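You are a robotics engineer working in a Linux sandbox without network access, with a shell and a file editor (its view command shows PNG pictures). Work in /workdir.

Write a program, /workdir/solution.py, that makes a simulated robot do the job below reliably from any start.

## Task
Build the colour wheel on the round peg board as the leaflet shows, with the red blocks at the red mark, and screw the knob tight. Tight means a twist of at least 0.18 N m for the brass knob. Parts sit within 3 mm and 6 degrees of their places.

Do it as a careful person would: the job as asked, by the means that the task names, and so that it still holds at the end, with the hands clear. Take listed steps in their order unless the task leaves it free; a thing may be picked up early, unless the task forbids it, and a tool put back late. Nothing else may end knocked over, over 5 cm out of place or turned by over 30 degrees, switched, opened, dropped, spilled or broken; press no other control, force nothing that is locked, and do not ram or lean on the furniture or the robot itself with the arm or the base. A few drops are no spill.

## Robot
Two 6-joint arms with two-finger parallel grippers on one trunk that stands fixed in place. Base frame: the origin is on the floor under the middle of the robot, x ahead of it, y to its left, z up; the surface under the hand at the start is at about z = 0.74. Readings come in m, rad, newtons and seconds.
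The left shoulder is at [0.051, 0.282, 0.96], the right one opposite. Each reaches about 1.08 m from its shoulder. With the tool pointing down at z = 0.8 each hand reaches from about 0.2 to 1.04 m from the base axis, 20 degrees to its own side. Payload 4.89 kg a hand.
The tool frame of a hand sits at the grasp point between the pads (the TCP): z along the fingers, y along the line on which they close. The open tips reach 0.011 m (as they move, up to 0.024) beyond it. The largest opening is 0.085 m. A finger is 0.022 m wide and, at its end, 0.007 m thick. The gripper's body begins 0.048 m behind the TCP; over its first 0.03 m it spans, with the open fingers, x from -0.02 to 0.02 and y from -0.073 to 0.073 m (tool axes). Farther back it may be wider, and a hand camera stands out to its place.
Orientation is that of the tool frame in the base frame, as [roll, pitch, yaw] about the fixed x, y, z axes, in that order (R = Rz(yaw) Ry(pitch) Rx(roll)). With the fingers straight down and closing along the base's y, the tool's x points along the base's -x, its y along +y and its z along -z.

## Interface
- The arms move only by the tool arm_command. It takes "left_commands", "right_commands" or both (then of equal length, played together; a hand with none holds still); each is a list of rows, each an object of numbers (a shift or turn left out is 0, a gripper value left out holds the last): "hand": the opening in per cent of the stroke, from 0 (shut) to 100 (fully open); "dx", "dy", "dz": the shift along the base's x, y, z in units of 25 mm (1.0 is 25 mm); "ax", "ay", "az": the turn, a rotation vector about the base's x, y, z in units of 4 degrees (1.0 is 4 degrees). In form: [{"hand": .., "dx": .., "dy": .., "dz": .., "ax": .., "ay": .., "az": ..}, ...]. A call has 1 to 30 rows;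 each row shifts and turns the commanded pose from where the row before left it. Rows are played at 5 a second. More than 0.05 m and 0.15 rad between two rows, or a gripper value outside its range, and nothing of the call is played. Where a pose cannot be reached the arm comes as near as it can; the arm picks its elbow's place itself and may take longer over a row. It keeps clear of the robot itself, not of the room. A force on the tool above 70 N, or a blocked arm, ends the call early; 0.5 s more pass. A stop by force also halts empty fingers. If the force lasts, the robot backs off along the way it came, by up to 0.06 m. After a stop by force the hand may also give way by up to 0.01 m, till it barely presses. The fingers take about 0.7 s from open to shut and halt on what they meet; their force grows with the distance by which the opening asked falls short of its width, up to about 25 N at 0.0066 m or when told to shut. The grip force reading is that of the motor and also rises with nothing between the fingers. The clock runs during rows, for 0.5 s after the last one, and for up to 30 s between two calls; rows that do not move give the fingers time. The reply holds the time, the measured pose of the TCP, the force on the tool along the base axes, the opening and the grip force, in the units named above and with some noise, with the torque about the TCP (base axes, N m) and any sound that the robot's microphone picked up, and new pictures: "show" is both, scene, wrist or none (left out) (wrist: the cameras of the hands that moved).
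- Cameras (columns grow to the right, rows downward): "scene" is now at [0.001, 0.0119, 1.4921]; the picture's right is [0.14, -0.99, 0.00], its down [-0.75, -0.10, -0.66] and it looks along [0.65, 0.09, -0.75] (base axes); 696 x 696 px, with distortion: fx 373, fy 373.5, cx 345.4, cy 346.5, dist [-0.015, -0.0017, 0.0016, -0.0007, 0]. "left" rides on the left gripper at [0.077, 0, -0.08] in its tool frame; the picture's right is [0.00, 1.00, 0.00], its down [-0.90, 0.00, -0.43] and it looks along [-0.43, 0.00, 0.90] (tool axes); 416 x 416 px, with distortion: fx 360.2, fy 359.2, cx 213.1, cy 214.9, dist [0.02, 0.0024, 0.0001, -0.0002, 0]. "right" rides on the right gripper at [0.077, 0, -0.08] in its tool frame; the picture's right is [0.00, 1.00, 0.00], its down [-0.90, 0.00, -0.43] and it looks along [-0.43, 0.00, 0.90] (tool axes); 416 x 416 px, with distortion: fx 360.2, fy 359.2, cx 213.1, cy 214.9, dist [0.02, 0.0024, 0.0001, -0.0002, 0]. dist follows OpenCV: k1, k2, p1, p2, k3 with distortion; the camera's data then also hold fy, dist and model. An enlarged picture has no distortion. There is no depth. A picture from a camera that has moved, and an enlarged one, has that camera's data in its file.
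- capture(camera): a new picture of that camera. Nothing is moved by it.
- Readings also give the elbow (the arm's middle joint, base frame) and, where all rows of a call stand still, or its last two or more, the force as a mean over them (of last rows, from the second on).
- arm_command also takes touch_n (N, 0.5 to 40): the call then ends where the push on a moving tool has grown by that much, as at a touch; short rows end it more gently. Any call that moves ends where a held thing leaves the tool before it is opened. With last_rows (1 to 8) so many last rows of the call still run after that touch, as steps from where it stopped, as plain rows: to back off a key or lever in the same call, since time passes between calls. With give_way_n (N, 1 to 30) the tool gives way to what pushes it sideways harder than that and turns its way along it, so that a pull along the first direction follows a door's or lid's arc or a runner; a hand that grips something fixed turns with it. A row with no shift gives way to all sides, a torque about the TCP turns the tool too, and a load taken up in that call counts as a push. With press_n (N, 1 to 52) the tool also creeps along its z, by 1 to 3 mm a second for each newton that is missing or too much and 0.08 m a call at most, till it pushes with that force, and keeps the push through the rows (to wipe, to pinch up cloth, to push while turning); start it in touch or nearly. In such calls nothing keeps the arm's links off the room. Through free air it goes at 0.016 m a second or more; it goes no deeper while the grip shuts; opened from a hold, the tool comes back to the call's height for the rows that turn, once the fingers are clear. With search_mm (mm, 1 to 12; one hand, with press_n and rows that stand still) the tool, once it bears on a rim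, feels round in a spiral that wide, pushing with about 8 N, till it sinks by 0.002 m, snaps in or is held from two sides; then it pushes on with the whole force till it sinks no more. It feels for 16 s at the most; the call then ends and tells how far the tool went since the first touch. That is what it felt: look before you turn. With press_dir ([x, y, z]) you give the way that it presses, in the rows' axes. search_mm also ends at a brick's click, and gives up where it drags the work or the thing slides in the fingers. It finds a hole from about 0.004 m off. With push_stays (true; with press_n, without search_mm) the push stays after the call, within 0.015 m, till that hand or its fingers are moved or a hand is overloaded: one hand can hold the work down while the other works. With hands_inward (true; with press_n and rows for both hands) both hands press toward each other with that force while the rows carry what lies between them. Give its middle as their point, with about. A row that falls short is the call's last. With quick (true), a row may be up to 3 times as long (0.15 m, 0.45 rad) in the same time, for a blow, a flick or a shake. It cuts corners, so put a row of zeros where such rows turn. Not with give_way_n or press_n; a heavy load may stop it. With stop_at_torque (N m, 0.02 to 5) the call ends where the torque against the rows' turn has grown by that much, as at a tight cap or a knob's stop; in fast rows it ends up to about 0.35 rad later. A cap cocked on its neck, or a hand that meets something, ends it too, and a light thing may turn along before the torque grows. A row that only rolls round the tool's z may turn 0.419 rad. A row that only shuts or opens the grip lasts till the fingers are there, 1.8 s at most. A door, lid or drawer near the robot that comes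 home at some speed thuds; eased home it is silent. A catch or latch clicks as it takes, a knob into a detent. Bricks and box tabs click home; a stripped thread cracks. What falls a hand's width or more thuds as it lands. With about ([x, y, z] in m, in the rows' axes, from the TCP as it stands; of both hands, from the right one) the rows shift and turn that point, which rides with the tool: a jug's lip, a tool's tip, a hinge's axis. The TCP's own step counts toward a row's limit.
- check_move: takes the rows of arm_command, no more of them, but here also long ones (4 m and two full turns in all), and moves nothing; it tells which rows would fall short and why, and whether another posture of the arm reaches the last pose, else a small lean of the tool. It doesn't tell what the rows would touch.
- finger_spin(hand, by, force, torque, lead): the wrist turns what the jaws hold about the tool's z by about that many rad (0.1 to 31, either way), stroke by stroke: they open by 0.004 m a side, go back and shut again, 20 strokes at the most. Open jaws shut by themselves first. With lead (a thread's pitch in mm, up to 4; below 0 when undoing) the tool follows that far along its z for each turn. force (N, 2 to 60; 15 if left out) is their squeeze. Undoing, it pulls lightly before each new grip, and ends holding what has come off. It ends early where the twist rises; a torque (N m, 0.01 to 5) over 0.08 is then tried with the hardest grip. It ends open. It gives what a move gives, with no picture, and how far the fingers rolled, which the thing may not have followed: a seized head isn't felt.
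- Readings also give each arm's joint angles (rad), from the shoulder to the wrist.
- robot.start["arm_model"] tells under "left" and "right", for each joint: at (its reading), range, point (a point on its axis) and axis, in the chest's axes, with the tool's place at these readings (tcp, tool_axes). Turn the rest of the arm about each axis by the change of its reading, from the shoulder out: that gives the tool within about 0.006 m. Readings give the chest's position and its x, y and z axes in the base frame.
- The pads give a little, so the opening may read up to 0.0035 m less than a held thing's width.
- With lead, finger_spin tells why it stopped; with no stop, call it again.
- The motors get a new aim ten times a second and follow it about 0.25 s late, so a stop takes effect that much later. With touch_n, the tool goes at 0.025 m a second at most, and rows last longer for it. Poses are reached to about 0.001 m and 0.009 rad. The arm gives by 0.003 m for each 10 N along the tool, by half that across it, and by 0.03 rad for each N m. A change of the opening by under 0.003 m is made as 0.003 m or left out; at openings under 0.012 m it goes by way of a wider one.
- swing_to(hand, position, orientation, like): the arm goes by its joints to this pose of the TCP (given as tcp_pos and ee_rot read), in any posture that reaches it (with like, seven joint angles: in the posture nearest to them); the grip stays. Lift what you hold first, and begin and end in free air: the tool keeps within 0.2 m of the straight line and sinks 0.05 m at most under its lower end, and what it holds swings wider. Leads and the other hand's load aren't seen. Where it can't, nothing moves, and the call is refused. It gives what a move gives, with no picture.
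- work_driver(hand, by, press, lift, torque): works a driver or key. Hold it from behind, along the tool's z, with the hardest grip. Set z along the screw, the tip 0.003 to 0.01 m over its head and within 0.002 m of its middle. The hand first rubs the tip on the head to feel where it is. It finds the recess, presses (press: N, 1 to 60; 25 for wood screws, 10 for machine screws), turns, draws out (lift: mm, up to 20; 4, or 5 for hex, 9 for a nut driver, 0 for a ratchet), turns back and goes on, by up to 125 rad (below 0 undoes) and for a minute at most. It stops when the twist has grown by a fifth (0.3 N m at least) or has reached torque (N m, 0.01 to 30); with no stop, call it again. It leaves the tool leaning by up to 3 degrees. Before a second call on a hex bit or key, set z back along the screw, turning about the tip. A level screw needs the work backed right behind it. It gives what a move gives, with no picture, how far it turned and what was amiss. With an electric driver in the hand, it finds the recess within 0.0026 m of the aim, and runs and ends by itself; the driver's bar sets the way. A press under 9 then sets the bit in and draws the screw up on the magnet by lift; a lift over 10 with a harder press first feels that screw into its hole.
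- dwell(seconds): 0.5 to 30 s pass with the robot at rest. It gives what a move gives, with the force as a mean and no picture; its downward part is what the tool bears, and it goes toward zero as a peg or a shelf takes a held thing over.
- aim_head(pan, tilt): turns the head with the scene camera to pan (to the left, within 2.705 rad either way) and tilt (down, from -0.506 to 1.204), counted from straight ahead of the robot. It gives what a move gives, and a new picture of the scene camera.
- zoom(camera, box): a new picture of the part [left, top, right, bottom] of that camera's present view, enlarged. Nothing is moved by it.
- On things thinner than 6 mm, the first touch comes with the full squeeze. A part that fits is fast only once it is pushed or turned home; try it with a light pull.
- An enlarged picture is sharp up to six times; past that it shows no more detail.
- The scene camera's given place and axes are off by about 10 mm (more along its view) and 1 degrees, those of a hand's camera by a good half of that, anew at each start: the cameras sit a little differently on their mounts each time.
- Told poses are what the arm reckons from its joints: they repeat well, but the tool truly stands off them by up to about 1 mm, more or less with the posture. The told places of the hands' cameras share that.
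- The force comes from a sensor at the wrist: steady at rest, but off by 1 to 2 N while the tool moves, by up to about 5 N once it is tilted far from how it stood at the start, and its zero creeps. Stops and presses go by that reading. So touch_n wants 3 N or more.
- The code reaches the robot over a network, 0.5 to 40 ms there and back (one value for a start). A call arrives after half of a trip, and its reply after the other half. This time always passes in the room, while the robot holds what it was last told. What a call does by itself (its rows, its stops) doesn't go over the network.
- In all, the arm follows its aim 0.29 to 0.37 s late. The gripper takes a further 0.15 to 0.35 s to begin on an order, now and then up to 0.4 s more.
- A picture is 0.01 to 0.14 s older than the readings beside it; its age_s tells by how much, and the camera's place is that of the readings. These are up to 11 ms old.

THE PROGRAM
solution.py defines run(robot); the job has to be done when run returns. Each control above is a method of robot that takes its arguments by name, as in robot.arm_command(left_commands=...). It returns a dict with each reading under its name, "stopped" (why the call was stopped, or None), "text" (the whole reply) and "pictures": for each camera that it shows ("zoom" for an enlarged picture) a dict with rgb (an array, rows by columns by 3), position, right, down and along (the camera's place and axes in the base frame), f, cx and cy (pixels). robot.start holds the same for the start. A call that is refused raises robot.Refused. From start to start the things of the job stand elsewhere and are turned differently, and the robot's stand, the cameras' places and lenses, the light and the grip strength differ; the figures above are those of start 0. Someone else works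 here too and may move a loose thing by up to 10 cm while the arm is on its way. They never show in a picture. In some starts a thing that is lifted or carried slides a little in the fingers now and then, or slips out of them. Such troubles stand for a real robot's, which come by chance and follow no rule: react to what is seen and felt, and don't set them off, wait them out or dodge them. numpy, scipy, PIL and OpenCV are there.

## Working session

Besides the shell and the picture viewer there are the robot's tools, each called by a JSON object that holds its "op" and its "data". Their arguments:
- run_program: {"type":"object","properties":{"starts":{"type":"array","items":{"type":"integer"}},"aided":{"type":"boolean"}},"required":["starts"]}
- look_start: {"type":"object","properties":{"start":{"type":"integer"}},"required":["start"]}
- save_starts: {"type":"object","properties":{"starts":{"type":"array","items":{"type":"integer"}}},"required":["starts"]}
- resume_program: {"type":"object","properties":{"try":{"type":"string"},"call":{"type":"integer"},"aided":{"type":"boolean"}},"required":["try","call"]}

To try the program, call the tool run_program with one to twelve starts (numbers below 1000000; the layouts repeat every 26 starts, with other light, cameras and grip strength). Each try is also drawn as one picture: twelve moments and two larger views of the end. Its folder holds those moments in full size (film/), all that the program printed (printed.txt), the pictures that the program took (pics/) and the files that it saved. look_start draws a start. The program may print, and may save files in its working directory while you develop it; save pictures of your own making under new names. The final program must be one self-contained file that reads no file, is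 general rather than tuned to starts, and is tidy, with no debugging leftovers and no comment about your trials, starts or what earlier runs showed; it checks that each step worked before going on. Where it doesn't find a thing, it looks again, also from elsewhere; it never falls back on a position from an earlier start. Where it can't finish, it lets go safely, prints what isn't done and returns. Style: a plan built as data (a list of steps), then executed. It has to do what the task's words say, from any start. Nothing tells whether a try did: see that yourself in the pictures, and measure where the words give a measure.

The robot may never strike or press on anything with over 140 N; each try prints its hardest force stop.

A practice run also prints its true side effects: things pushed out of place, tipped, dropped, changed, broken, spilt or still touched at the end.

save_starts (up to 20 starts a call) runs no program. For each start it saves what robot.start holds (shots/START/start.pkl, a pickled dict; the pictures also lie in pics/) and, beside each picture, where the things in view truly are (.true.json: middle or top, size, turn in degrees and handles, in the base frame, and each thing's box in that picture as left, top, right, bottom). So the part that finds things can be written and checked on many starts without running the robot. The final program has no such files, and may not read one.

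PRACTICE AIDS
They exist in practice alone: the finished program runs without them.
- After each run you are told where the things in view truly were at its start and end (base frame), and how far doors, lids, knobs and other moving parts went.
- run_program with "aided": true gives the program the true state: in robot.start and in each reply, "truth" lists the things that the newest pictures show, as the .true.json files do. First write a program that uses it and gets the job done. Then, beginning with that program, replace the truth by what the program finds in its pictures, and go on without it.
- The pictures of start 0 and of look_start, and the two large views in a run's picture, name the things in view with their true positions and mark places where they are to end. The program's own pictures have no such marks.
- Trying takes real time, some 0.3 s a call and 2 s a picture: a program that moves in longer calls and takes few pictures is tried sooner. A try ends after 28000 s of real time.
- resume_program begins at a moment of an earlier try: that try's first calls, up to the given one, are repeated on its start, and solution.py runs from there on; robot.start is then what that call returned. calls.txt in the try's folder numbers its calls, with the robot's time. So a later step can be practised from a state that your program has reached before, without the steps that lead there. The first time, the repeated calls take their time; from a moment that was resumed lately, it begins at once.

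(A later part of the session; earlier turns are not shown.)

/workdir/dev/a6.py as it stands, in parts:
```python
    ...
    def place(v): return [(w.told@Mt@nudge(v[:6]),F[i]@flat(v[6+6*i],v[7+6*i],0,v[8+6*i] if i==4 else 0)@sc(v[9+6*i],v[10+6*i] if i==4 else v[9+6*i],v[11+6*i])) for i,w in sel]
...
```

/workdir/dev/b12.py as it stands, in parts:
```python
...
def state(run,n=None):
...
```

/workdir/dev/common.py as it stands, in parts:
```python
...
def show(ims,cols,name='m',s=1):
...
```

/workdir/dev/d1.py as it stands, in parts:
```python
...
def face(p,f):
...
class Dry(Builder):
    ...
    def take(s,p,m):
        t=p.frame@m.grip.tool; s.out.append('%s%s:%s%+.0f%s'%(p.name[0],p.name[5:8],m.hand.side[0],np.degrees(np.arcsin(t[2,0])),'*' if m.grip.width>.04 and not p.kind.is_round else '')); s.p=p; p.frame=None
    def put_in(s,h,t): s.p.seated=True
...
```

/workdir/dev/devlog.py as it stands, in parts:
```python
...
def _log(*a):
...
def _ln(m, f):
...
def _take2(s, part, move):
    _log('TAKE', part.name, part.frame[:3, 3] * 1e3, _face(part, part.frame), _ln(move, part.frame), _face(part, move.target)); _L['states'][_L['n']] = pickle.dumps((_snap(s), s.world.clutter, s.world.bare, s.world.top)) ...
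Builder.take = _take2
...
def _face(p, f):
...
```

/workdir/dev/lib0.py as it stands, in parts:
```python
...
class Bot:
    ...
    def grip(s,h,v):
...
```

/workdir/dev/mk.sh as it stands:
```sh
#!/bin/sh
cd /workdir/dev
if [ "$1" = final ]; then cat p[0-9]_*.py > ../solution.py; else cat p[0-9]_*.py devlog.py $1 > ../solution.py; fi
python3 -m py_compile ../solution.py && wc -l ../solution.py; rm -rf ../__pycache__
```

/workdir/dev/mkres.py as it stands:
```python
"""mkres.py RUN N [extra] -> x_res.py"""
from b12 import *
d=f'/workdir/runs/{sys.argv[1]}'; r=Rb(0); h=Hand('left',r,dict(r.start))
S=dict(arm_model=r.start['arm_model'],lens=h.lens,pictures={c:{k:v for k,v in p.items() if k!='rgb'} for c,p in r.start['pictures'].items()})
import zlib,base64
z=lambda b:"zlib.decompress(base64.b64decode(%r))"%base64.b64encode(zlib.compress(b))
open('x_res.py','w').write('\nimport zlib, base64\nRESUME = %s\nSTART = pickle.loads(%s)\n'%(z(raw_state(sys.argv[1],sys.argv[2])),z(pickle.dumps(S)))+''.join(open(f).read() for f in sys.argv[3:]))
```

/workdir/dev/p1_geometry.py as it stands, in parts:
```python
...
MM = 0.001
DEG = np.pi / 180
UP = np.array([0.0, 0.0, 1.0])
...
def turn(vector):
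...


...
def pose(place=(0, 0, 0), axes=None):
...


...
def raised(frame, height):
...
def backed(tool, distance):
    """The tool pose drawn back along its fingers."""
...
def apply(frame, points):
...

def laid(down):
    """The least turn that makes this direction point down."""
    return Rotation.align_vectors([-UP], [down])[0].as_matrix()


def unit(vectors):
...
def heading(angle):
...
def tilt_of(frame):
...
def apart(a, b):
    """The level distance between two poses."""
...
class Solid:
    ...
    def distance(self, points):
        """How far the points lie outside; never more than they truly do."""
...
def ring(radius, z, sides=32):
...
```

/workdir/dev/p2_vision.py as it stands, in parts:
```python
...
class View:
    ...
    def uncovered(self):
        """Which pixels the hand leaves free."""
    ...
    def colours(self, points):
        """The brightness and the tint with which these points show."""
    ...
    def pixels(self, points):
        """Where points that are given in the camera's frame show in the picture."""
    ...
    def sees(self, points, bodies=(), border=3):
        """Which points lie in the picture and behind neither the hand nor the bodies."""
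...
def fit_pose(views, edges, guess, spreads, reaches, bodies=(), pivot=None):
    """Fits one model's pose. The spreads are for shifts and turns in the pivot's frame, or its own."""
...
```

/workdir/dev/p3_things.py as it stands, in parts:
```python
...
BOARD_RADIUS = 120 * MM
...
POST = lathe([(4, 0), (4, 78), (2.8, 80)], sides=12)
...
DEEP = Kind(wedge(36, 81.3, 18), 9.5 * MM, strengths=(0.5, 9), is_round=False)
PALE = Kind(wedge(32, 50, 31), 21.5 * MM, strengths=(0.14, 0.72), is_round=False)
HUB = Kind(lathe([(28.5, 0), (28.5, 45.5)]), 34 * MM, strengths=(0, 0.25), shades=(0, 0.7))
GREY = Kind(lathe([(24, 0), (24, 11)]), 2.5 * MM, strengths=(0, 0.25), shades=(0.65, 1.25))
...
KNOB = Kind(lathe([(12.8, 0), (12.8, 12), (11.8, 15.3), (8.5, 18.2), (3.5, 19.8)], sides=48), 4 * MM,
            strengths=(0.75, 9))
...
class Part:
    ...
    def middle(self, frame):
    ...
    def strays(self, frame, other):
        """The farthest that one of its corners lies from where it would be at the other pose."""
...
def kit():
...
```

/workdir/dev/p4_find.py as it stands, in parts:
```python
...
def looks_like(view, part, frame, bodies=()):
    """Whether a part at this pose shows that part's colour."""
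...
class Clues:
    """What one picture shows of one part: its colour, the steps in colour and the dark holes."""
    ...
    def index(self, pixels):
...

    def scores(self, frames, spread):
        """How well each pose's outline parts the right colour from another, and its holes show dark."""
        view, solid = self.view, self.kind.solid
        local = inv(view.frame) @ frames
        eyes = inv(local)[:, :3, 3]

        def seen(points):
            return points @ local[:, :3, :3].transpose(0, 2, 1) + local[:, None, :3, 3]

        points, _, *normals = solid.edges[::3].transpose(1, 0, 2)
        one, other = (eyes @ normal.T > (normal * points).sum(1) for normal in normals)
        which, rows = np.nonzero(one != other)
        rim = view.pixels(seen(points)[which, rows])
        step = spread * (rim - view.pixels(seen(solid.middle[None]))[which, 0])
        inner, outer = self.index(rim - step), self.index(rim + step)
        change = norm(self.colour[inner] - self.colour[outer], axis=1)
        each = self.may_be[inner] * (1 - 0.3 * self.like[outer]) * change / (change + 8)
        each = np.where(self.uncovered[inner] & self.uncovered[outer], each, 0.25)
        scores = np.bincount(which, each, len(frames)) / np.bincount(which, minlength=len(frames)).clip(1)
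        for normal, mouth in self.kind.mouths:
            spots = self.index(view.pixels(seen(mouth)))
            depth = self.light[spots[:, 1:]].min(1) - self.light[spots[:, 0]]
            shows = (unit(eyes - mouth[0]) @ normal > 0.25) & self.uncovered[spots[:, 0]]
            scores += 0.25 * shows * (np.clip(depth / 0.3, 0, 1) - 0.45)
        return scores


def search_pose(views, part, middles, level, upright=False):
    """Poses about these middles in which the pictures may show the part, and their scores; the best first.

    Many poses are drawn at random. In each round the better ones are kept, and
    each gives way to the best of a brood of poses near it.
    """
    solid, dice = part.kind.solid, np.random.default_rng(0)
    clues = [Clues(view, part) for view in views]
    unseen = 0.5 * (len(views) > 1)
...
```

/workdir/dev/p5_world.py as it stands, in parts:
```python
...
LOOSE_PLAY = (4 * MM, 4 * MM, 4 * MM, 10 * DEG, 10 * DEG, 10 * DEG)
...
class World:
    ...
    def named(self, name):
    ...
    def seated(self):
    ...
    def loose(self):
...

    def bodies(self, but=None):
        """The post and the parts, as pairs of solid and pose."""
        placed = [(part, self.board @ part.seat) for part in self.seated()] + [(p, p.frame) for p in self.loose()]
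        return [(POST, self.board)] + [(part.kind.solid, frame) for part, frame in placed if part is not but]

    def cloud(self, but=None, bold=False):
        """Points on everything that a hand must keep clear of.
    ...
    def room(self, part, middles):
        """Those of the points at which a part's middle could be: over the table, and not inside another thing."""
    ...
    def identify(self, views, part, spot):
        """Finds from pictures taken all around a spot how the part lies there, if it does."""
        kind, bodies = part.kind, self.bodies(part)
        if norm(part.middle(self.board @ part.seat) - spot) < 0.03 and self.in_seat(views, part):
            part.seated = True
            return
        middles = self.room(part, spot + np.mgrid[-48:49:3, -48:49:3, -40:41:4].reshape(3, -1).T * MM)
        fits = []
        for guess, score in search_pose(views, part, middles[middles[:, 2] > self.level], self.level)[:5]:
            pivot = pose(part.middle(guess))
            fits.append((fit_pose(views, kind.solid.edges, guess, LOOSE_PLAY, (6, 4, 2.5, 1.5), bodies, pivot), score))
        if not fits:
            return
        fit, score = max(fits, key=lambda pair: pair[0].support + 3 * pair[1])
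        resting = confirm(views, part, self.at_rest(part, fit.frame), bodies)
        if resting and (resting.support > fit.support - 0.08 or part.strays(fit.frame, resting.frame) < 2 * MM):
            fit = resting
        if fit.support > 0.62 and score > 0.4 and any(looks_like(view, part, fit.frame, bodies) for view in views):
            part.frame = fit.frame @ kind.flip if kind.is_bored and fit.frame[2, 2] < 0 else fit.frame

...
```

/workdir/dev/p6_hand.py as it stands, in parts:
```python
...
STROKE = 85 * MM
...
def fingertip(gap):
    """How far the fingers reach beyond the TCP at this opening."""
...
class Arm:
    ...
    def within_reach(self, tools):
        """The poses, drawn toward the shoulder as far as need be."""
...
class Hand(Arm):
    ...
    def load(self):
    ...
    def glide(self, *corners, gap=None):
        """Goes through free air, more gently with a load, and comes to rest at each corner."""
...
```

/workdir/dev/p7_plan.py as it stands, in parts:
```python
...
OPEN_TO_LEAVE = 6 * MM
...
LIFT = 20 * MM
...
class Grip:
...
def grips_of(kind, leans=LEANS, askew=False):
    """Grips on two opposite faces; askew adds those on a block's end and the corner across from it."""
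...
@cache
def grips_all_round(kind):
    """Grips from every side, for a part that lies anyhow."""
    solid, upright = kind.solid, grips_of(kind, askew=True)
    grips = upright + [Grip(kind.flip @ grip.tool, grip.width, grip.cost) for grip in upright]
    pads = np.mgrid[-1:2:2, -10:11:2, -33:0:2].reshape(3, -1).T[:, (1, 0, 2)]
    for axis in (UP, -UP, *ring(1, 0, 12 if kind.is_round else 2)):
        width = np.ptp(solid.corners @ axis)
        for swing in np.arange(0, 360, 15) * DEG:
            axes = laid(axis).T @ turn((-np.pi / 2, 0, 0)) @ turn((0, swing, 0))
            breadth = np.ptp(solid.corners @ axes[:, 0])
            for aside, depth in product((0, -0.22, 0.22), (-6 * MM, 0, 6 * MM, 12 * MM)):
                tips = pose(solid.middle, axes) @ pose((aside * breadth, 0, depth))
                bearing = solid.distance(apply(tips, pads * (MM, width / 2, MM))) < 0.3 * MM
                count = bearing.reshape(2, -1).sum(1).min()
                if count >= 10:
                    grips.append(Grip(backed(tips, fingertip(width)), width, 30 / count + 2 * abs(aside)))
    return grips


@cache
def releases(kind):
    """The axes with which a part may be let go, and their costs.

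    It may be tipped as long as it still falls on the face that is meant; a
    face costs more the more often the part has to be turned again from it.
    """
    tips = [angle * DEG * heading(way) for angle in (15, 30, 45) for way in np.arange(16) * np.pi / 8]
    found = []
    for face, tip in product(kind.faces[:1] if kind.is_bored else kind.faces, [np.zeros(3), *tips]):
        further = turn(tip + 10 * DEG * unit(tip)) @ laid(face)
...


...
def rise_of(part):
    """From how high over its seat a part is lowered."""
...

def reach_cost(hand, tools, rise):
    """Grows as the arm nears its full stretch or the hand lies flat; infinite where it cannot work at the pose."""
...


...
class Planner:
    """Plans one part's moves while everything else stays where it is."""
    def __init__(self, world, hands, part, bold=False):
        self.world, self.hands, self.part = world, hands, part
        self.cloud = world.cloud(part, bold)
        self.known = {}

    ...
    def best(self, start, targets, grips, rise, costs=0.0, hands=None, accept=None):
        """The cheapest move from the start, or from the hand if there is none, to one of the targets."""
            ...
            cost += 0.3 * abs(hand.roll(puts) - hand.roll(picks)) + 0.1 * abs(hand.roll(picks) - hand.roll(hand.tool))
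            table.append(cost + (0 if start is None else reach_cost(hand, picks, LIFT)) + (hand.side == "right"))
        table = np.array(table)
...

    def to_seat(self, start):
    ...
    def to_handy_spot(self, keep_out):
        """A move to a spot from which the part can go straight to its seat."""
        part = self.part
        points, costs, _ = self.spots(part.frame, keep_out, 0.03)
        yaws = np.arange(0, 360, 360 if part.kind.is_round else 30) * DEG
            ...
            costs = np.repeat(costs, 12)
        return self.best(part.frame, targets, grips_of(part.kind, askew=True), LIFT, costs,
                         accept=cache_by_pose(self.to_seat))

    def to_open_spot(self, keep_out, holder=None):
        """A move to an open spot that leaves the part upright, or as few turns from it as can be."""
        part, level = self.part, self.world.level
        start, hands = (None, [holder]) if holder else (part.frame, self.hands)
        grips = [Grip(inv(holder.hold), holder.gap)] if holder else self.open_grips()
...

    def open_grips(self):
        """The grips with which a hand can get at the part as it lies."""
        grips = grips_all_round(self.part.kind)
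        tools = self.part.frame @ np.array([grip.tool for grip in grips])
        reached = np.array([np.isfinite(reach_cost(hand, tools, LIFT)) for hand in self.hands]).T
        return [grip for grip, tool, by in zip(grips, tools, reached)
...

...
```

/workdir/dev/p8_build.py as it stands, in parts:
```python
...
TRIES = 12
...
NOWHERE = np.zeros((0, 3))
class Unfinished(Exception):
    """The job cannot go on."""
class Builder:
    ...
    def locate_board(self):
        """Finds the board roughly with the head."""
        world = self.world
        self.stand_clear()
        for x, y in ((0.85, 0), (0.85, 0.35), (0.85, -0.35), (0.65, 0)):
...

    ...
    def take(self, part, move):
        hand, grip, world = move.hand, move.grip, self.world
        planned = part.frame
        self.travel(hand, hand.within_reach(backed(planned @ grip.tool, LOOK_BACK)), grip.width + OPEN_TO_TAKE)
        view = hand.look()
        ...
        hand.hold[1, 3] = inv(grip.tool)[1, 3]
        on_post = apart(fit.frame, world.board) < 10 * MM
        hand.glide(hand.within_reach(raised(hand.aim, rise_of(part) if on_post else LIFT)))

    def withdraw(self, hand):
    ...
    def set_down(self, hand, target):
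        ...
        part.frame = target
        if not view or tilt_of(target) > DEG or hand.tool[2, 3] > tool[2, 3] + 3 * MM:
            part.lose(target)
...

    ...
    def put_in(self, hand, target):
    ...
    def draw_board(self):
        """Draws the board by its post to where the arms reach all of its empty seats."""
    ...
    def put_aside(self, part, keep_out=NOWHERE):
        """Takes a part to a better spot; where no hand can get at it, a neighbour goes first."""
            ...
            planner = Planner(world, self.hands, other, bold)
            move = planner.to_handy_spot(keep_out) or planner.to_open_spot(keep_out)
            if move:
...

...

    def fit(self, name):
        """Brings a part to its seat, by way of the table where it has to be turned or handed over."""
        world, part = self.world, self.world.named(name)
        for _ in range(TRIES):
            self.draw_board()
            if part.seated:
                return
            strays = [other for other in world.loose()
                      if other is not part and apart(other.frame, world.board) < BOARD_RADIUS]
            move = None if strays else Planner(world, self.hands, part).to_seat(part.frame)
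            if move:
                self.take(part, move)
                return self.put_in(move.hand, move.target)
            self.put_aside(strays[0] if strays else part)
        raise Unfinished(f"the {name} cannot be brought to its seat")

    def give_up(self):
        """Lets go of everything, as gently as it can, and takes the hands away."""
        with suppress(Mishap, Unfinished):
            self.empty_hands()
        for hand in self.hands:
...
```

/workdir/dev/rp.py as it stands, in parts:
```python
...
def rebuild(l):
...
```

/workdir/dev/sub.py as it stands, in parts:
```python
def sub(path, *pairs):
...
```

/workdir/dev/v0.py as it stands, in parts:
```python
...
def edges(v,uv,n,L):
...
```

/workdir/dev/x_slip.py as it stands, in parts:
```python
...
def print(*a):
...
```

View /workdir/pics/m.png

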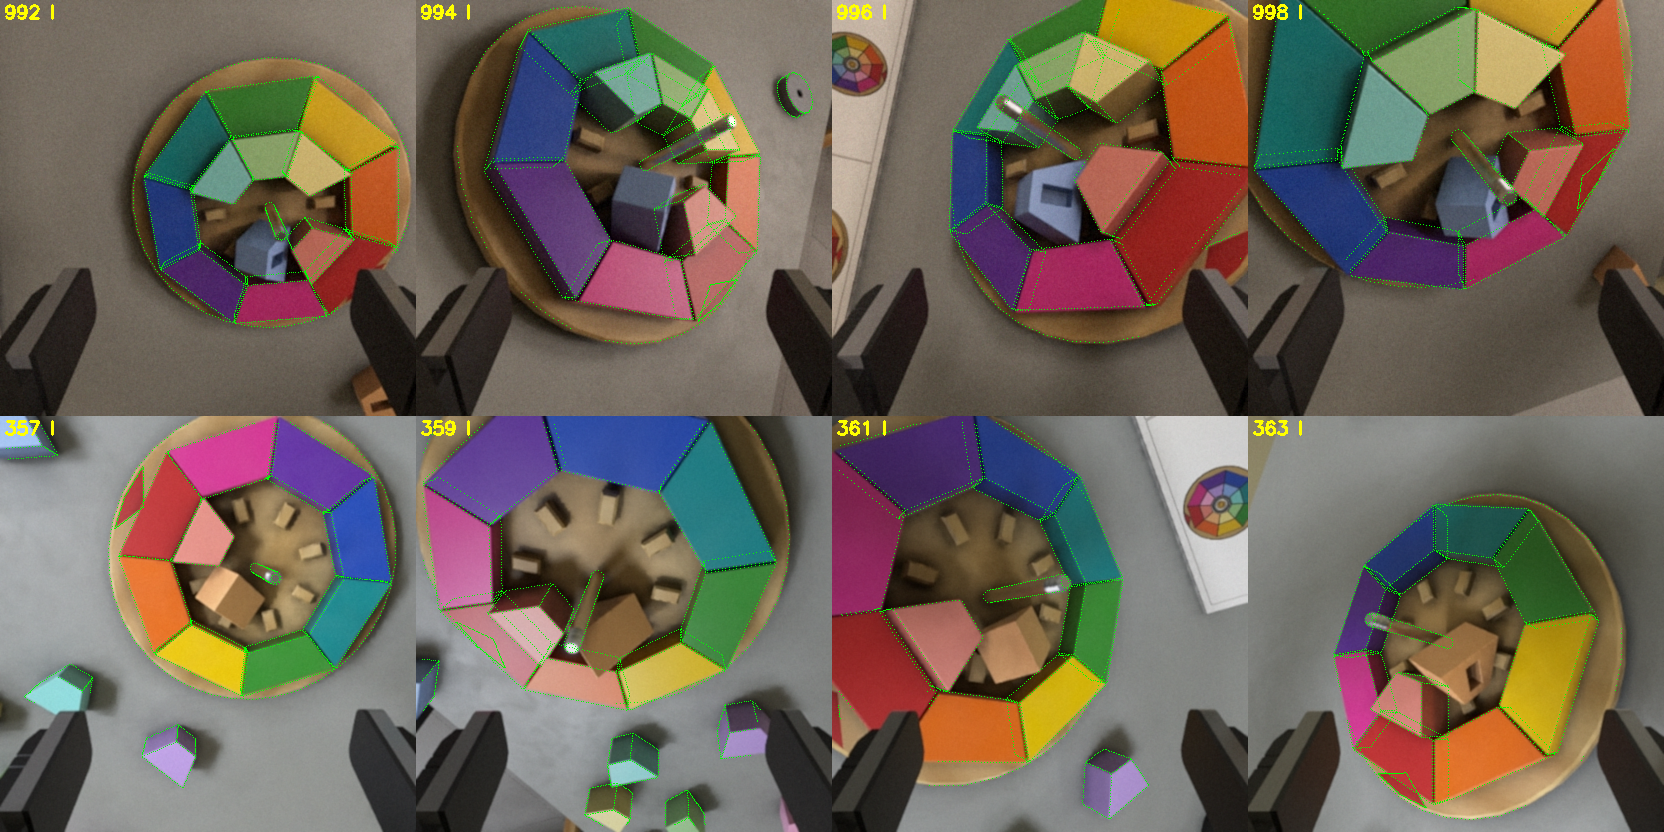

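```bash
cd /workdir/dev && cat > d11.py <<'E'
from b12 import *
L={l['n']:l for l in load('026_start34')}; w0,_=state('026_start34',554); ref=w0.named('pale orange block').frame@PALE.flip
for ns in ((336,338,340,342),(344,346,348,350),(368,370,372,374),(548,550,552,554)):
    V=[rebuild(L[n])[1] for n in ns]; w=rebuild(L[ns[-1]])[0]; w.top,w.clutter=w0.top,w0.clutter; p=w.named('pale orange block')
    C=[Clues(v,p) for v in V]; b=w.bodies(p)
    fit=fit_pose(V,PALE.solid.edges,ref,LOOSE_PLAY,(6,4,2.5,1.5),b,pose(p.middle(ref)))
    print(ns,'ref sup %.2f'%fit.support,'scores',np.array([c.scores(np.array([fit.frame,fit.frame@PALE.flip]),.08) for c in C]).T,[looks_like(v,p,fit.frame,b) for v in V])
    for v in V:
        mid=p.middle(ref); inner=mid+.7*(apply(ref,PALE.solid.skin[::3])-mid); t=v.colours(inner[v.sees(inner,b)])[1]
        wood=apply(w.board,ring(.025,0)); tw=v.colours(wood[v.sees(wood,b+[(PALE.solid,ref)])])[1]
        print('   block hue',np.percentile(np.angle(t)/DEG,(20,50,80)),'str',np.percentile(abs(t),(20,50,80)),'wood',np.percentile(np.angle(tw)/DEG,(20,50,80)),np.percentile(abs(tw),(20,50,80)))
    spot=p.middle(ref)+(0,.01,.025); mids=w.room(p,spot+np.mgrid[-48:49:3,-48:49:3,-40:41:4].reshape(3,-1).T*MM)
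    f=search_pose(V,p,mids[mids[:,2]>w.level],w.level)
    print('   search',[('%.2f'%s,'%.0f'%(1e3*min(p.strays(g,ref),norm(p.middle(g)-p.middle(ref))))) for g,s in f[:6]])
show([np.repeat((c.like.reshape(416,416,1)*255).astype(np.uint8),3,2) for c in C],4)
E
python3 d11.py
```

```text
(336, 338, 340, 342) ref sup 0.87 scores [[0.69 0.62 0.74 0.68]
 [0.55 0.62 0.59 0.54]] [np.True_, np.True_, np.True_, np.True_]
   block hue [32.64 33.68 35.4 ] str [0.53 0.6  0.61] wood [37.22 38.8  40.06] [0.49 0.57 0.64]
   block hue [32.71 35.42 36.57] str [0.61 0.63 0.64] wood [36.63 38.33 39.36] [0.4  0.46 0.68]
   block hue [31.92 32.84 33.64] str [0.52 0.61 0.62] wood [38.61 39.96 40.66] [0.56 0.6  0.64]
   block hue [33.37 34.78 35.99] str [0.48 0.6  0.64] wood [37.84 39.34 40.83] [0.53 0.58 0.69]
   search [('0.60', '2'), ('0.60', '2'), ('0.59', '4'), ('0.58', '3'), ('0.56', '2'), ('0.55', '3')]
(344, 346, 348, 350) ref sup 0.88 scores [[0.57 0.54 0.7  0.65]
 [0.56 0.55 0.55 0.51]] [np.True_, np.True_, np.True_, np.True_]
   block hue [32.46 34.93 37.06] str [0.61 0.62 0.64] wood [37.74 39.17 40.47] [0.46 0.51 0.68]
   block hue [32.17 33.99 36.55] str [0.6  0.62 0.63] wood [36.43 37.76 39.42] [0.35 0.44 0.7 ]
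   block hue [31.76 32.86 33.92] str [0.5  0.62 0.63] wood [39.22 40.03 40.76] [0.55 0.61 0.63]
   block hue [34.75 35.78 36.4 ] str [0.52 0.62 0.63] wood [38.15 39.52 40.31] [0.48 0.54 0.62]
   search [('0.55', '2'), ('0.52', '1'), ('0.48', '6'), ('0.48', '1'), ('0.47', '5'), ('0.45', '9')]
(368, 370, 372, 374) ref sup 0.93 scores [[0.58 0.61 0.76 0.68]
 [0.43 0.62 0.61 0.55]] [np.True_, np.True_, np.True_, np.True_]Traceback (most recent call last):
  File "/workdir/dev/d11.py", line 10, in <module>
    wood=apply(w.board,ring(.025,0)); tw=v.colours(wood[v.sees(wood,b+[(PALE.solid,ref)])])[1]
                                         ~~~~~~~~~^^^^^^^^^^^^^^^^^^^^^^^^^^^^^^^^^^^^^^^^^
  File "/workdir/dev/p2_vision.py", line 46, in colours
    logs = sample(self.logs, self.project(points))
  File "/workdir/dev/p2_vision.py", line 84, in sample
    rows = pixels.reshape(len(pixels), -1, 2).astype(np.float32)
           ~~~~~~~~~~~~~~^^^^^^^^^^^^^^^^^^^^
ValueError: cannot reshape array of size 0 into shape (0,newaxis,2)
```

View /workdir/pics/m.png

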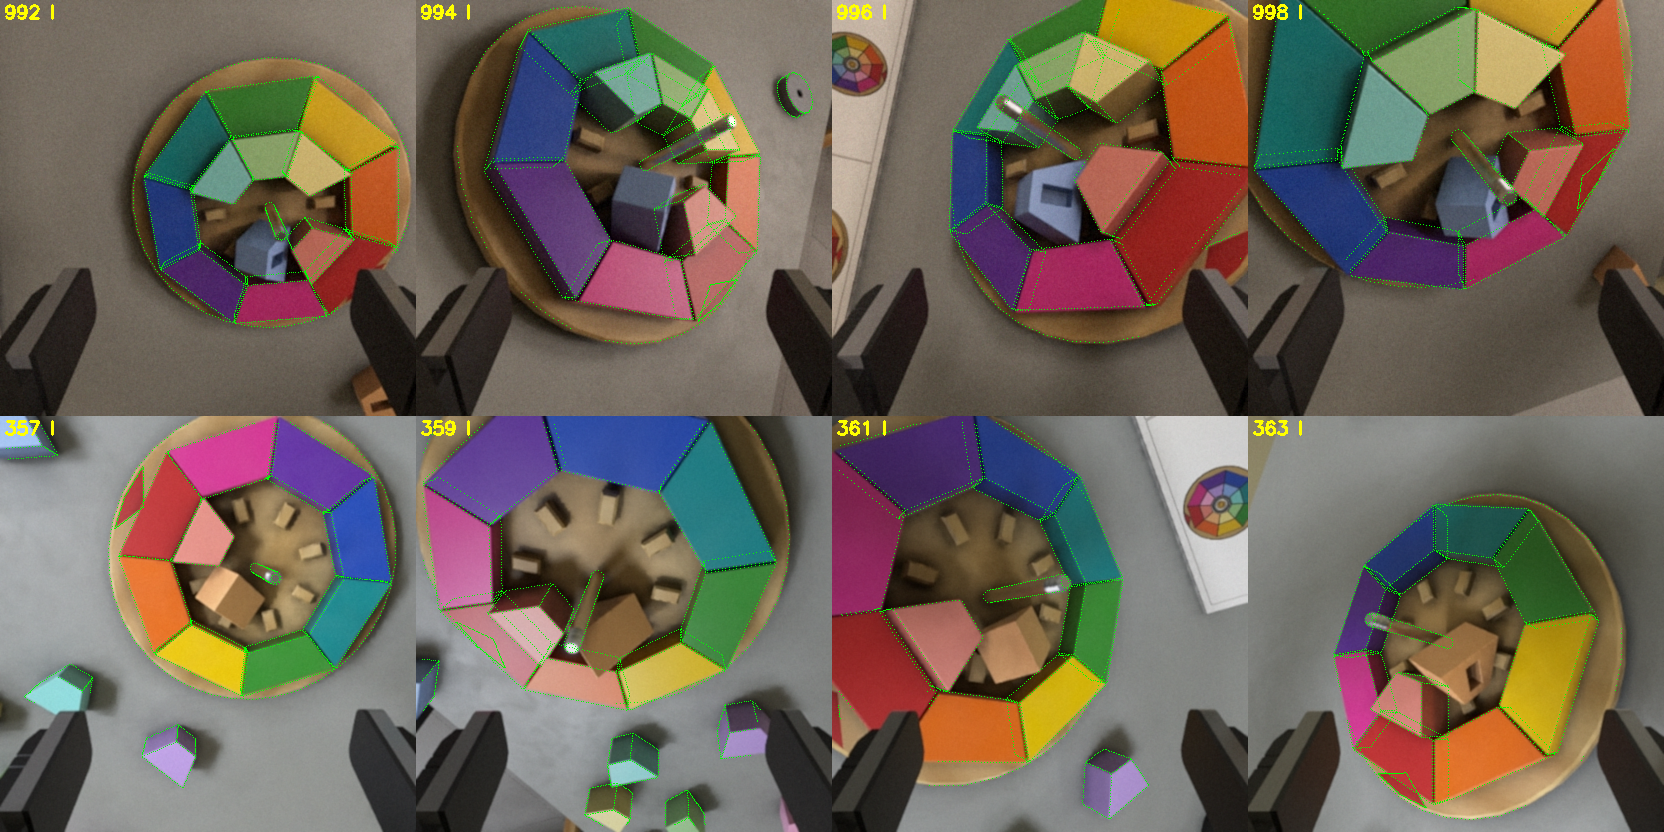

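```bash
cd /workdir/dev && cat > f0.py <<'E'
"""collects identify cases into cases.pkl"""
from b12 import *
import re
C=[]
for d in sorted(glob.glob('/workdir/runs/02[1-9]*')+glob.glob('/workdir/runs/0[3-9]*')):
    run=d.split('/')[-1]
    if run[:3] in ('023','024','025') or not os.path.exists(d+'/log.txt') or not glob.glob(d+'/views*'): continue
    T=open(d+'/log.txt').read().split('\n'); L=load(run); w0,_=state(run); pend=[]
    for l in T:
        m=re.match(r'\[(\d+) .*glimpse (.*) \[(.*)\]',l)
        if m: spot=np.array(m[3].split(),float)/1e3; n0=int(m[1])
        m=re.match(r'\[(\d+) \d+s\] +(FOUND|nothing) (.*) (\d) (.*)',l)
        if m:
            n=int(m[1]); pend=[c for c in pend if c['name']==m[3]]+[dict(run=run,n=n,name=m[3],spot=spot,was=m[2],views=[x for x in L if n0<=x['n']<=n and x['cam']!='scene'],top=w0.top,clutter=w0.clutter)]
            if m[2]=='FOUND':
                nxt=next((x for x in L if x['n']>n),None); ref=None
                try: ref=state(run,n)[0].named(m[3]).frame
                except Exception: ref=nxt and dict((a,b) for a,b,_ in nxt['snap']['parts']).get(m[3])
                if ref is not None:
                    for c in pend: c['ref']=ref
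                    C+=pend
                pend=[]
for c in C:
    c['views']=[dict(x,pic=dict(x['pic'],rgb=cv2.imencode('.png',x['pic']['rgb'])[1])) for x in c['views']]
pickle.dump(C,open('/workdir/pics/cases.pkl','wb')); print(len(C),sum(c['was']=='FOUND' for c in C))
P={p.name:p for p in kit()}
print('misses',[(c['run'][-7:],c['n'],c['name']) for c in C if c['was']=='nothing' and abs(P[c['name']].middle(c['ref'])-c['spot']).max()<.04])
E
python3 f0.py
```

```text
205 163
misses [('start28', 299, 'pale red block'), ('start34', 342, 'pale orange block'), ('start34', 374, 'pale orange block')]
```

```bash
cd /workdir/dev && python3 - <<'E'
from sub import sub
sub('p4_find.py',(("    def scores(self, frames, spread):","def search_pose("),'''    def holes(self, frames):
        """For each pose: above zero where its socket or bore shows dark, below zero where it should and does not."""
        local = inv(self.view.frame) @ frames
        scores = np.zeros(len(frames))
        for normal, mouth in self.kind.mouths:
            spots = self.index(self.view.pixels(apply_each(local, mouth)))
            depth = self.light[spots[:, 1:]].min(1) - self.light[spots[:, 0]]
            shows = (unit(inv(local)[:, :3, 3] - mouth[0]) @ normal > 0.25) & self.uncovered[spots[:, 0]]
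            scores += shows * (np.clip(depth / 0.3, 0, 1) - 0.45)
        return scores

    def scores(self, frames, spread):
        """How well each pose's outline parts the right colour from another, and its holes show dark."""
        view, solid = self.view, self.kind.solid
        local = inv(view.frame) @ frames
        eyes = inv(local)[:, :3, 3]
        points, _, *normals = solid.edges[::3].transpose(1, 0, 2)
        one, other = (eyes @ normal.T > (normal * points).sum(1) for normal in normals)
        which, rows = np.nonzero(one != other)
        rim = view.pixels(apply_each(local, points)[which, rows])
        step = spread * (rim - view.pixels(apply_each(local, solid.middle[None]))[which, 0])
        inner, outer = self.index(rim - step), self.index(rim + step)
        change = norm(self.colour[inner] - self.colour[outer], axis=1)
        each = self.may_be[inner] * (1 - 0.3 * self.like[outer]) * change / (change + 8)
        each = np.where(self.uncovered[inner] & self.uncovered[outer], each, 0.25)
        outlines = np.bincount(which, each, len(frames)) / np.bincount(which, minlength=len(frames)).clip(1)
        return outlines + 0.25 * self.holes(frames)


def right_way_up(views, part, frame):
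    """The pose or its upturned twin: a block's socket tells them apart, and a bored part is alike either way."""
    twins = np.array([frame, frame @ part.kind.flip])
    if not part.kind.is_round:
        return twins[np.argmax(sum(Clues(view, part).holes(twins) for view in views))]
    return twins[int(part.kind.is_bored and frame[2, 2] < 0)]


def search_pose('''))
sub('p1_geometry.py',("def laid(down):",'''def apply_each(frames, points):
    return points @ frames[:, :3, :3].transpose(0, 2, 1) + frames[:, None, :3, 3]


def laid(down):'''))
sub('p5_world.py',(("        middles = self.room(part, spot + np.mgrid","        fit, score = max(fits"),'''        middles = self.room(part, spot + np.mgrid[-48:49:3, -48:49:3, -40:41:4].reshape(3, -1).T * MM)
        middles = middles[middles[:, 2] > self.level]
        guesses = search_pose(views, part, middles, self.level)[:3]
        if not guesses:
            return
        # The place is found more surely than the turn, so a second search keeps to that place.
        near = norm(middles - part.middle(guesses[0][0]), axis=1) < 9 * MM
        fits = []
        for guess, score in guesses + search_pose(views, part, middles[near], self.level)[:4]:
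            pivot = pose(part.middle(guess))
            fits.append((fit_pose(views, kind.solid.edges, guess, LOOSE_PLAY, (6, 4, 2.5, 1.5), bodies, pivot), score))
        fit, score = max(fits'''),
("part.frame = fit.frame @ kind.flip if kind.is_bored and fit.frame[2, 2] < 0 else fit.frame","part.frame = right_way_up(views, part, fit.frame)"))
E
cat sub.py; grep -n "def search_pose\|fit, score = max" p4_find.py p5_world.py
cat > f1.py <<'E'
"""identify benchmark: f1.py k n [name filter]"""
from b12 import *
C=pickle.load(open('/workdir/pics/cases.pkl','rb')); k,n=int(sys.argv[1]),int(sys.argv[2]); ok=0; t=time.time(); ims=[]
for c in C[k::n]:
    if len(sys.argv)>3 and sys.argv[3] not in c['name']: continue
    for x in c['views']: x['pic']['rgb']=cv2.imdecode(x['pic']['rgb'],1)
    V=[rebuild(x)[1] for x in c['views']]; w=rebuild(c['views'][-1])[0]; w.top,w.clutter=c['top'],c['clutter']; p=w.named(c['name']); ref=c['ref']
    w.identify(V,p,c['spot']); f=p.frame; near=abs(p.middle(ref)-c['spot']).max()<.04
    if f is None: r='ok' if not near and c['was']=='nothing' else 'MISS'
    elif p.kind.is_round: r='ok' if norm(p.middle(f)-p.middle(ref))<.003 and (f[:3,2]@ref[:3,2] if p.kind is KNOB else abs(f[:3,2]@ref[:3,2]))>.98 else 'DIFF'
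    else: r='ok' if p.strays(f,ref)<.004 else 'FLIP' if p.strays(f@p.kind.flip,ref)<.004 else 'DIFF'
    ok+=r=='ok'
    if r!='ok':
        print(c['run'],c['n'],c['name'],c['was'],r,f is not None and (p.middle(f)-p.middle(ref))*1e3,f is not None and not p.kind.is_round and np.array([Clues(v,p).holes(np.array([f,f@p.kind.flip])) for v in V]).T.tolist(),flush=True)
print('ok',ok,'of',len(C[k::n]),'%.0fs'%(time.time()-t))
E
(OMP_NUM_THREADS=1 OPENBLAS_NUM_THREADS=1 python3 f1.py 0 2 > /tmp/a.txt & OMP_NUM_THREADS=1 OPENBLAS_NUM_THREADS=1 python3 f1.py 1 2 > /tmp/b.txt; wait); cat /tmp/a.txt /tmp/b.txt | cut -c1-250
```

```text
def sub(path, *pairs):
    s=open(path).read()
    for a,b in pairs:
        if isinstance(a,tuple):
            i=s.index(a[0]); j=s.index(a[1],i) if a[1] else len(s); s=s[:i]+b+s[j:]
        else:
            assert s.count(a)==1,(path,a,s.count(a)); s=s.replace(a,b)
    open(path,'w').write(s)
p4_find.py:161:def search_pose(def search_pose(views, part, middles, level, upright=False):
p5_world.py:151:        fit, score = max(fits        fit, score = max(fits, key=lambda pair: pair[0].support + 3 * pair[1])Traceback (most recent call last):
  File "/workdir/dev/f1.py", line 2, in <module>
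    from b12 import *
  File "/workdir/dev/b12.py", line 1, in <module>
    from rp import *
  File "/workdir/dev/rp.py", line 1, in <module>
    from common import *
  File "/workdir/dev/common.py", line 2, in <module>
    for f in sorted(glob.glob('/workdir/dev/p[0-9]_*.py')): exec(compile(open(f).read(),f,'exec'))
                                                                 ~~~~~~~^^^^^^^^^^^^^^^^^^^^^^^^^
  File "/workdir/dev/p4_find.py", line 161
    def search_pose(def search_pose(views, part, middles, level, upright=False):
                    ^^^
SyntaxError: invalid syntax
Traceback (most recent call last):
  File "/workdir/dev/f1.py", line 2, in <module>
    from b12 import *
  File "/workdir/dev/b12.py", line 1, in <module>
    from rp import *
  File "/workdir/dev/rp.py", line 1, in <module>
    from common import *
  File "/workdir/dev/common.py", line 2, in <module>
    for f in sorted(glob.glob('/workdir/dev/p[0-9]_*.py')): exec(compile(open(f).read(),f,'exec'))
                                                                 ~~~~~~~^^^^^^^^^^^^^^^^^^^^^^^^^
  File "/workdir/dev/p4_find.py", line 161
    def search_pose(def search_pose(views, part, middles, level, upright=False):
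                    ^^^
SyntaxError: invalid syntax
```

```bash
cd /workdir/dev && sed -i 's/def search_pose(def search_pose(/def search_pose(/' p4_find.py && sed -i 's/fit, score = max(fits        fit, score = max(fits/fit, score = max(fits/' p5_world.py && cat > par.sh <<'E'
#!/bin/sh
export OMP_NUM_THREADS=1 OPENBLAS_NUM_THREADS=1
s=$1; shift
python3 $s 0 2 "$@" > /tmp/a.txt 2>&1 & python3 $s 1 2 "$@" > /tmp/b.txt 2>&1; wait; cat /tmp/a.txt /tmp/b.txt | cut -c1-250
E
chmod +x par.sh; ./par.sh f1.py
```

```text
022_start28 299 pale red block nothing MISS False False
026_start34 342 pale orange block nothing FLIP [ 0.07  0.28 -0.2 ] [[0.550000011920929, 0.0, 0.550000011920929, 0.550000011920929], [0.0, 0.0, 0.0, 0.0]]
026_start34 374 pale orange block nothing MISS False False
ok 100 of 103 152s
022_start31 520 pale teal block FOUND FLIP [ 0.01 -0.03 -0.01] [[0.550000011920929, 0.0, 0.1209377646446228, 0.0], [0.0, 0.0, 0.0, 0.0]]
026_start34 554 pale orange block FOUND FLIP [ 0.04 -0.07 -0.08] [[0.0, 0.0, 0.550000011920929, 0.550000011920929], [0.0, 0.0, 0.0, 0.0]]
026_start36 1162 pale pink block FOUND FLIP [-0. -0.  0.] [[0.0, 0.550000011920929, 0.0, 0.0], [0.0, 0.0, -0.44999998807907104, 0.0]]
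ok 99 of 102 153s
```

```bash
cd /workdir/dev && python3 - <<'E'
from sub import sub
sub('p7_plan.py',(("@cache\ndef grips_all_round(kind):","@cache\ndef releases"),'''@cache
def grips_all_round(kind):
    """Grips from every side, for a part that lies anyhow; those that bear on an edge cost more."""
    solid, upright = kind.solid, grips_of(kind, askew=True)
    grips = upright + [Grip(kind.flip @ grip.tool, grip.width, grip.cost) for grip in upright]
    pads = np.mgrid[-1:2:2, -10:11:2, -33:0:2].reshape(3, -1).T[:, (1, 0, 2)]
    yaws = np.arange(0, 360, 30) if kind.is_round else np.array([0, 67.5, 90, 112.5, 180, 247.5, 270, 292.5])
    for axis, swing in product((UP, -UP, *heading(yaws * DEG)), np.arange(0, 360, 15) * DEG):
        axes = laid(axis).T @ turn((-np.pi / 2, 0, 0)) @ turn((0, swing, 0))
        spans = (solid.corners - solid.middle) @ axes
        breadth, width, _ = np.ptp(spans, axis=0)
        on_edge = not kind.is_round and abs(axis[1]) > 0.1
        if width > STROKE - OPEN_TO_LEAVE:
            continue
        for aside, depth in product((0, -0.22, 0.22), (-6 * MM, 0, 6 * MM, 12 * MM)):
            tips = pose(solid.middle, axes) @ pose((aside * breadth, spans[:, 1].min() + width / 2, depth))
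            bearing = solid.distance(apply(tips, pads * (MM, width / 2, MM))) < (1.2 if on_edge else 0.3) * MM
            count = bearing.reshape(2, -1).all(0).sum()
            if count >= 10:
                cost = 30 / count + 2 * abs(aside) + 6 * on_edge
                grips.append(Grip(backed(tips, fingertip(width)), width, cost))
    return grips


'''))
E
cat > f2.py <<'E'
from b12 import *
from d1 import face
import collections
for k in (DEEP,PALE,HUB,GREY,KNOB):
    t=time.time(); g=grips_all_round(k); print(len(g),collections.Counter(round(x.width*1e3) for x in g),'%.1fs'%(time.time()-t))
for run,n,name in (('026_start34',998,'pale blue block'),('026_start36',363,'pale orange block'),('026_start34',554,'pale orange block'),('022_start28',189,'deep yellow block')):
    w,hands=state(run,n); p=w.named(name)
    for op in (11,8,6):
        OPEN_TO_TAKE=op*MM; Planner.open_grips.__globals__['OPEN_TO_TAKE']=op*MM
        t=time.time(); pl=Planner(w,hands,p); g=pl.open_grips(); m=pl.to_open_spot(NOWHERE)
        print(run,n,op,collections.Counter(round(x.width*1e3) for x in g),m and (m.hand.side,'%.0f'%(m.grip.width*1e3),'%.1f'%m.grip.cost,(p.frame@m.grip.tool)[:3,2],face(p,m.target)),'%.1fs'%(time.time()-t))
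E
python3 f2.py
```

```text
1572 Counter({36: 580, 18: 576, 75: 416}) 0.1s
2128 Counter({46: 696, 32: 612, 31: 576, 50: 244}) 0.2s
3480 Counter({57: 2904, 46: 576}) 0.2s
3016 Counter({48: 2440, 11: 576}) 0.2s
2796 Counter({26: 2508, 20: 288}) 0.5s
026_start34 998 11 Counter() None 4.0s
026_start34 998 8 Counter() None 4.0s
026_start34 998 6 Counter() None 3.9s
026_start36 363 11 Counter() None 3.3s
026_start36 363 8 Counter({46: 4}) ('left', '46', '8.9', array([-0.4 , -0.45, -0.8 ]), 'up') 3.5s
026_start36 363 6 Counter({46: 4}) ('left', '46', '8.9', array([-0.4 , -0.45, -0.8 ]), 'up') 3.6s
026_start34 554 11 Counter({31: 52, 32: 10}) ('left', '32', '2.3', array([ 0.32,  0.54, -0.78]), 'up') 4.2s
026_start34 554 8 Counter({31: 50, 32: 12}) ('left', '32', '0.7', array([ 0.1 ,  0.46, -0.88]), 'up') 4.1s
026_start34 554 6 Counter({31: 46, 32: 12}) ('left', '32', '0.7', array([ 0.1 ,  0.46, -0.88]), 'up') 4.1s
022_start28 189 11 Counter() None 0.2s
022_start28 189 8 Counter() None 0.2s
022_start28 189 6 Counter() None 0.2s
```

```bash
cd /workdir/dev && cat > f2.py <<'E'
from b12 import *
from d1 import face
import collections
for run,n,name in (('026_start34',998,'pale blue block'),('026_start36',363,'pale orange block')):
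    w,hands=state(run,n); p=w.named(name)
    for q in sorted(w.seated(),key=lambda q:norm(q.middle(w.board@q.seat)-p.middle(p.frame)))[:5]:
        q.seated,q.frame=False,w.board@q.seat
        pl=Planner(w,hands,q); m=pl.to_handy_spot(NOWHERE) or pl.to_open_spot(NOWHERE)
        q.frame=None; g=Planner(w,hands,p).open_grips()
        print(run,q.name,'%.0f'%(1e3*norm(q.middle(w.board@q.seat)-p.middle(p.frame))),m and (m.hand.side,'%.0f'%(m.grip.width*1e3),(w.board@q.seat@m.grip.tool)[:3,2],face(q,m.target)),'frees',collections.Counter(round(x.width*1e3) for x in g),flush=True)
        q.seated=True
E
python3 f2.py
```

```text
026_start34 pale red block 44 ('left', '32', array([ 0.2 ,  0.37, -0.91]), 'up') frees Counter({46: 12})
026_start34 deep pink block 50 None frees Counter()
026_start34 deep purple block 54 ('left', '36', array([ 0., -0., -1.]), 'up') frees Counter({31: 4})
026_start34 pale teal block 71 ('left', '32', array([-0.27, -0.5 , -0.82]), 'up') frees Counter()
026_start34 deep red block 74 None frees Counter()
026_start36 pale red block 45 ('left', '46', array([ 0.,  0., -1.]), 'up') frees Counter({31: 19, 46: 2})
026_start36 deep orange block 55 None frees Counter()
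026_start36 deep yellow block 56 None frees Counter()
026_start36 deep red block 76 None frees Counter()
026_start36 deep green block 77 ('left', '36', array([ 0.18,  0.19, -0.97]), 'up') frees Counter()
```

```bash
cd /workdir/dev && python3 - <<'E'
from sub import sub
sub('p5_world.py',('''    def bodies(self, but=None):
        """The post and the parts, as pairs of solid and pose."""
        placed = [(part, self.board @ part.seat) for part in self.seated()] + [(p, p.frame) for p in self.loose()]
        return [(POST, self.board)] + [(part.kind.solid, frame) for part, frame in placed if part is not but]
''','''    def place_of(self, part):
        return self.board @ part.seat if part.seated else part.frame

    def on_board(self, part):
        return apart(self.place_of(part), self.board) < BOARD_RADIUS

    def neighbours(self, part):
        """The parts that may keep a hand from this one, the nearest first."""
        middle = part.middle(part.frame)
        others = self.loose() + (self.seated() if self.on_board(part) else [])
        distances = {other: norm(other.middle(self.place_of(other)) - middle) for other in others if other is not part}
        return sorted((other for other in distances if distances[other] < 0.12), key=distances.get)

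    def bodies(self, but=None):
        """The post and the parts, as pairs of solid and pose."""
        placed = [part for part in self.seated() + self.loose() if part is not but]
        return [(POST, self.board)] + [(part.kind.solid, self.place_of(part)) for part in placed]
'''))
sub('p7_plan.py',('''        self.cloud = world.cloud(part, bold)
''','''        self.start = part and world.place_of(part)
        self.lift = LIFT if self.start is None else lift_of(world, part)
        self.cloud = world.cloud(part, bold)
'''),
('def reach_cost(hand, tools, rise):','''def lift_of(world, part):
    """How high a part is first lifted from where it lies."""
    return rise_of(part) if world.on_board(part) else LIFT


def reach_cost(hand, tools, rise):'''),
("""            table.append(cost + (0 if start is None else reach_cost(hand, picks, LIFT)) + (hand.side == "right"))""",
 """            cost += 0 if start is None else reach_cost(hand, picks, self.lift if start is self.start else LIFT)
            table.append(cost + (hand.side == "right"))"""),
("points, costs, _ = self.spots(part.frame, keep_out, 0.03)","points, costs, _ = self.spots(self.start, keep_out, 0.03)"),
("return self.best(part.frame, targets, grips_of(part.kind, askew=True)","return self.best(self.start, targets, grips_of(part.kind, askew=True)"),
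("(None, [holder]) if holder else (part.frame, self.hands)","(None, [holder]) if holder else (self.start, self.hands)"),
("tools = self.part.frame @ np.array","tools = self.start @ np.array"),
("reach_cost(hand, tools, LIFT)) for hand in self.hands]).T","reach_cost(hand, tools, self.lift)) for hand in self.hands]).T"))
sub('p8_build.py',("""        planned = part.frame
""","""        planned, lift = world.place_of(part), lift_of(world, part)
"""),
("""        part.frame = fit.frame
        tool = part.frame @ grip.tool
""","""        part.frame, part.seated = fit.frame, False
        tool = part.frame @ grip.tool
"""),
("""        on_post = apart(fit.frame, world.board) < 10 * MM
        hand.glide(hand.within_reach(raised(hand.aim, rise_of(part) if on_post else LIFT)))
""","""        hand.glide(hand.within_reach(raised(hand.aim, lift)))
"""),
("if not view or tilt_of(target) > DEG or hand.tool","if not view or part.failures or tilt_of(target) > DEG or hand.tool"),
(("""        world = self.world
        crowd = sorted(""","            move = planner.to_handy_spot"),"""        crowd = [part, *self.world.neighbours(part)[:6]]
        for other, bold in [(other, False) for other in crowd] + [(part, True)]:
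            planner = Planner(self.world, self.hands, other, bold)
"""),
(("    def fit(self, name):","        raise Unfinished(f\"the {name} cannot be brought"),'''    def fit(self, name):
        """Brings a part to its seat, by way of the table where it has to be turned or handed over.

        Parts that lie astray on the board go first, and then any earlier part that had to make way for them.
        """
        world = self.world
        due = world.parts[:world.parts.index(world.named(name)) + 1]
        for _ in range(2 * TRIES):
            self.draw_board()
            part = next((part for part in due if not part.seated), None)
            if part is None:
                return
            strays = [other for other in world.loose() if other is not part and world.on_board(other)]
            move = None if strays else Planner(world, self.hands, part).to_seat(part.frame)
            if move:
                self.take(part, move)
                self.put_in(move.hand, move.target)
            else:
                self.put_aside(strays[0] if strays else part)
'''))
sub('devlog.py',("_log('TAKE', part.name, part.frame[:3, 3] * 1e3, _face(part, part.frame), _ln(move, part.frame), _face(part, move.target));","f = s.world.place_of(part); _log('TAKE', part.name, f[:3, 3] * 1e3, _face(part, f), _ln(move, f), _face(part, move.target));"))
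sub('d1.py',("t=p.frame@m.grip.tool;","t=s.world.place_of(p)@m.grip.tool; p.seated=False;"))
E
grep -n "self.start\b" p7_plan.py; python3 d1.py 3 8 10 | cut -c1-600; python3 mkres.py 026_start36 363 && echo "CUT = 12" >> x_res.py && ./mk.sh x_res.py && echo built
```

```text
139:        self.start = part and world.place_of(part)
140:        self.lift = LIFT if self.start is None else lift_of(world, part)
166:            cost += 0 if start is None else reach_cost(hand, picks, self.lift if start is self.start else LIFT)
199:        points, costs, _ = self.spots(self.start, keep_out, 0.03)
213:        return self.best(self.start, targets, grips_of(part.kind, askew=True), LIFT, costs,
219:        start, hands = (None, [holder]) if holder else (self.start, self.hands)
243:        tools = self.start @ np.array([grip.tool for grip in grips])
start 3 board [0.91 0.13] far [np.float64(0.942), np.float64(0.967), np.float64(0.989)]
   PULL[-28.   0.   0.] dred:l+15 dora:l-15 dyel:l+25 dgre:l+25 dtea:l+35 dblu:l-15 dpur:l-15 dpin:l-15 pred:r+25*>up0(0.93,-0.17) pred:r+35 pora:r-25*>up0(0.74,-0.14) pora:l-35 pyel:r+35 pgre:r+35 ptea:l+35 pblu:l+35 ppur:r+0>up0(0.87,-0.08) ppur:l-35 3s
start 8 board [0.83 0.18] far [np.float64(0.928), np.float64(1.004), np.float64(1.032)]
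   dred:l+15 dora:l+15 dyel:l+0 dgre:l+15 dtea:l+15 dblu:l+15 dpur:l+15 dpin:l+15 pred:r+45*>up0(0.92,-0.14) pred:l+35 pora:l-35 pyel:l-35 pgre:r+35 ptea:l+0>up0(0.72,0.03) ptea:l+35 pblu:l+35 ppur:r-35 1s
start 10 board [0.82 0.16] far [np.float64(0.928), np.float64(0.974), np.float64(1.025)]
   dred:l+15 dora:l+15 dyel:l-15 dgre:l+15 dtea:l+15 dblu:l+15 dpur:l+15 dpin:l+15 pora:r+35>up0(0.83,-0.11) pred:r-35*>up0(0.93,-0.17) pred:r+35 pora:l-35 pyel:l-35 pgre:r+35 ptea:r-35 pblu:l+35 ppur:l-15>up0(0.83,-0.05) ppur:r+35 2s
2024 ../solution.py
built
```

```bash
cd /workdir/dev && python3 - <<'E'
from sub import sub
sub('p7_plan.py',("reach_cost(hand, picks, self.lift if start is self.start else LIFT)","reach_cost(hand, picks, self.lift)"))
E
./mk.sh x_res.py && echo built
```

```text
2024 ../solution.py
built
```

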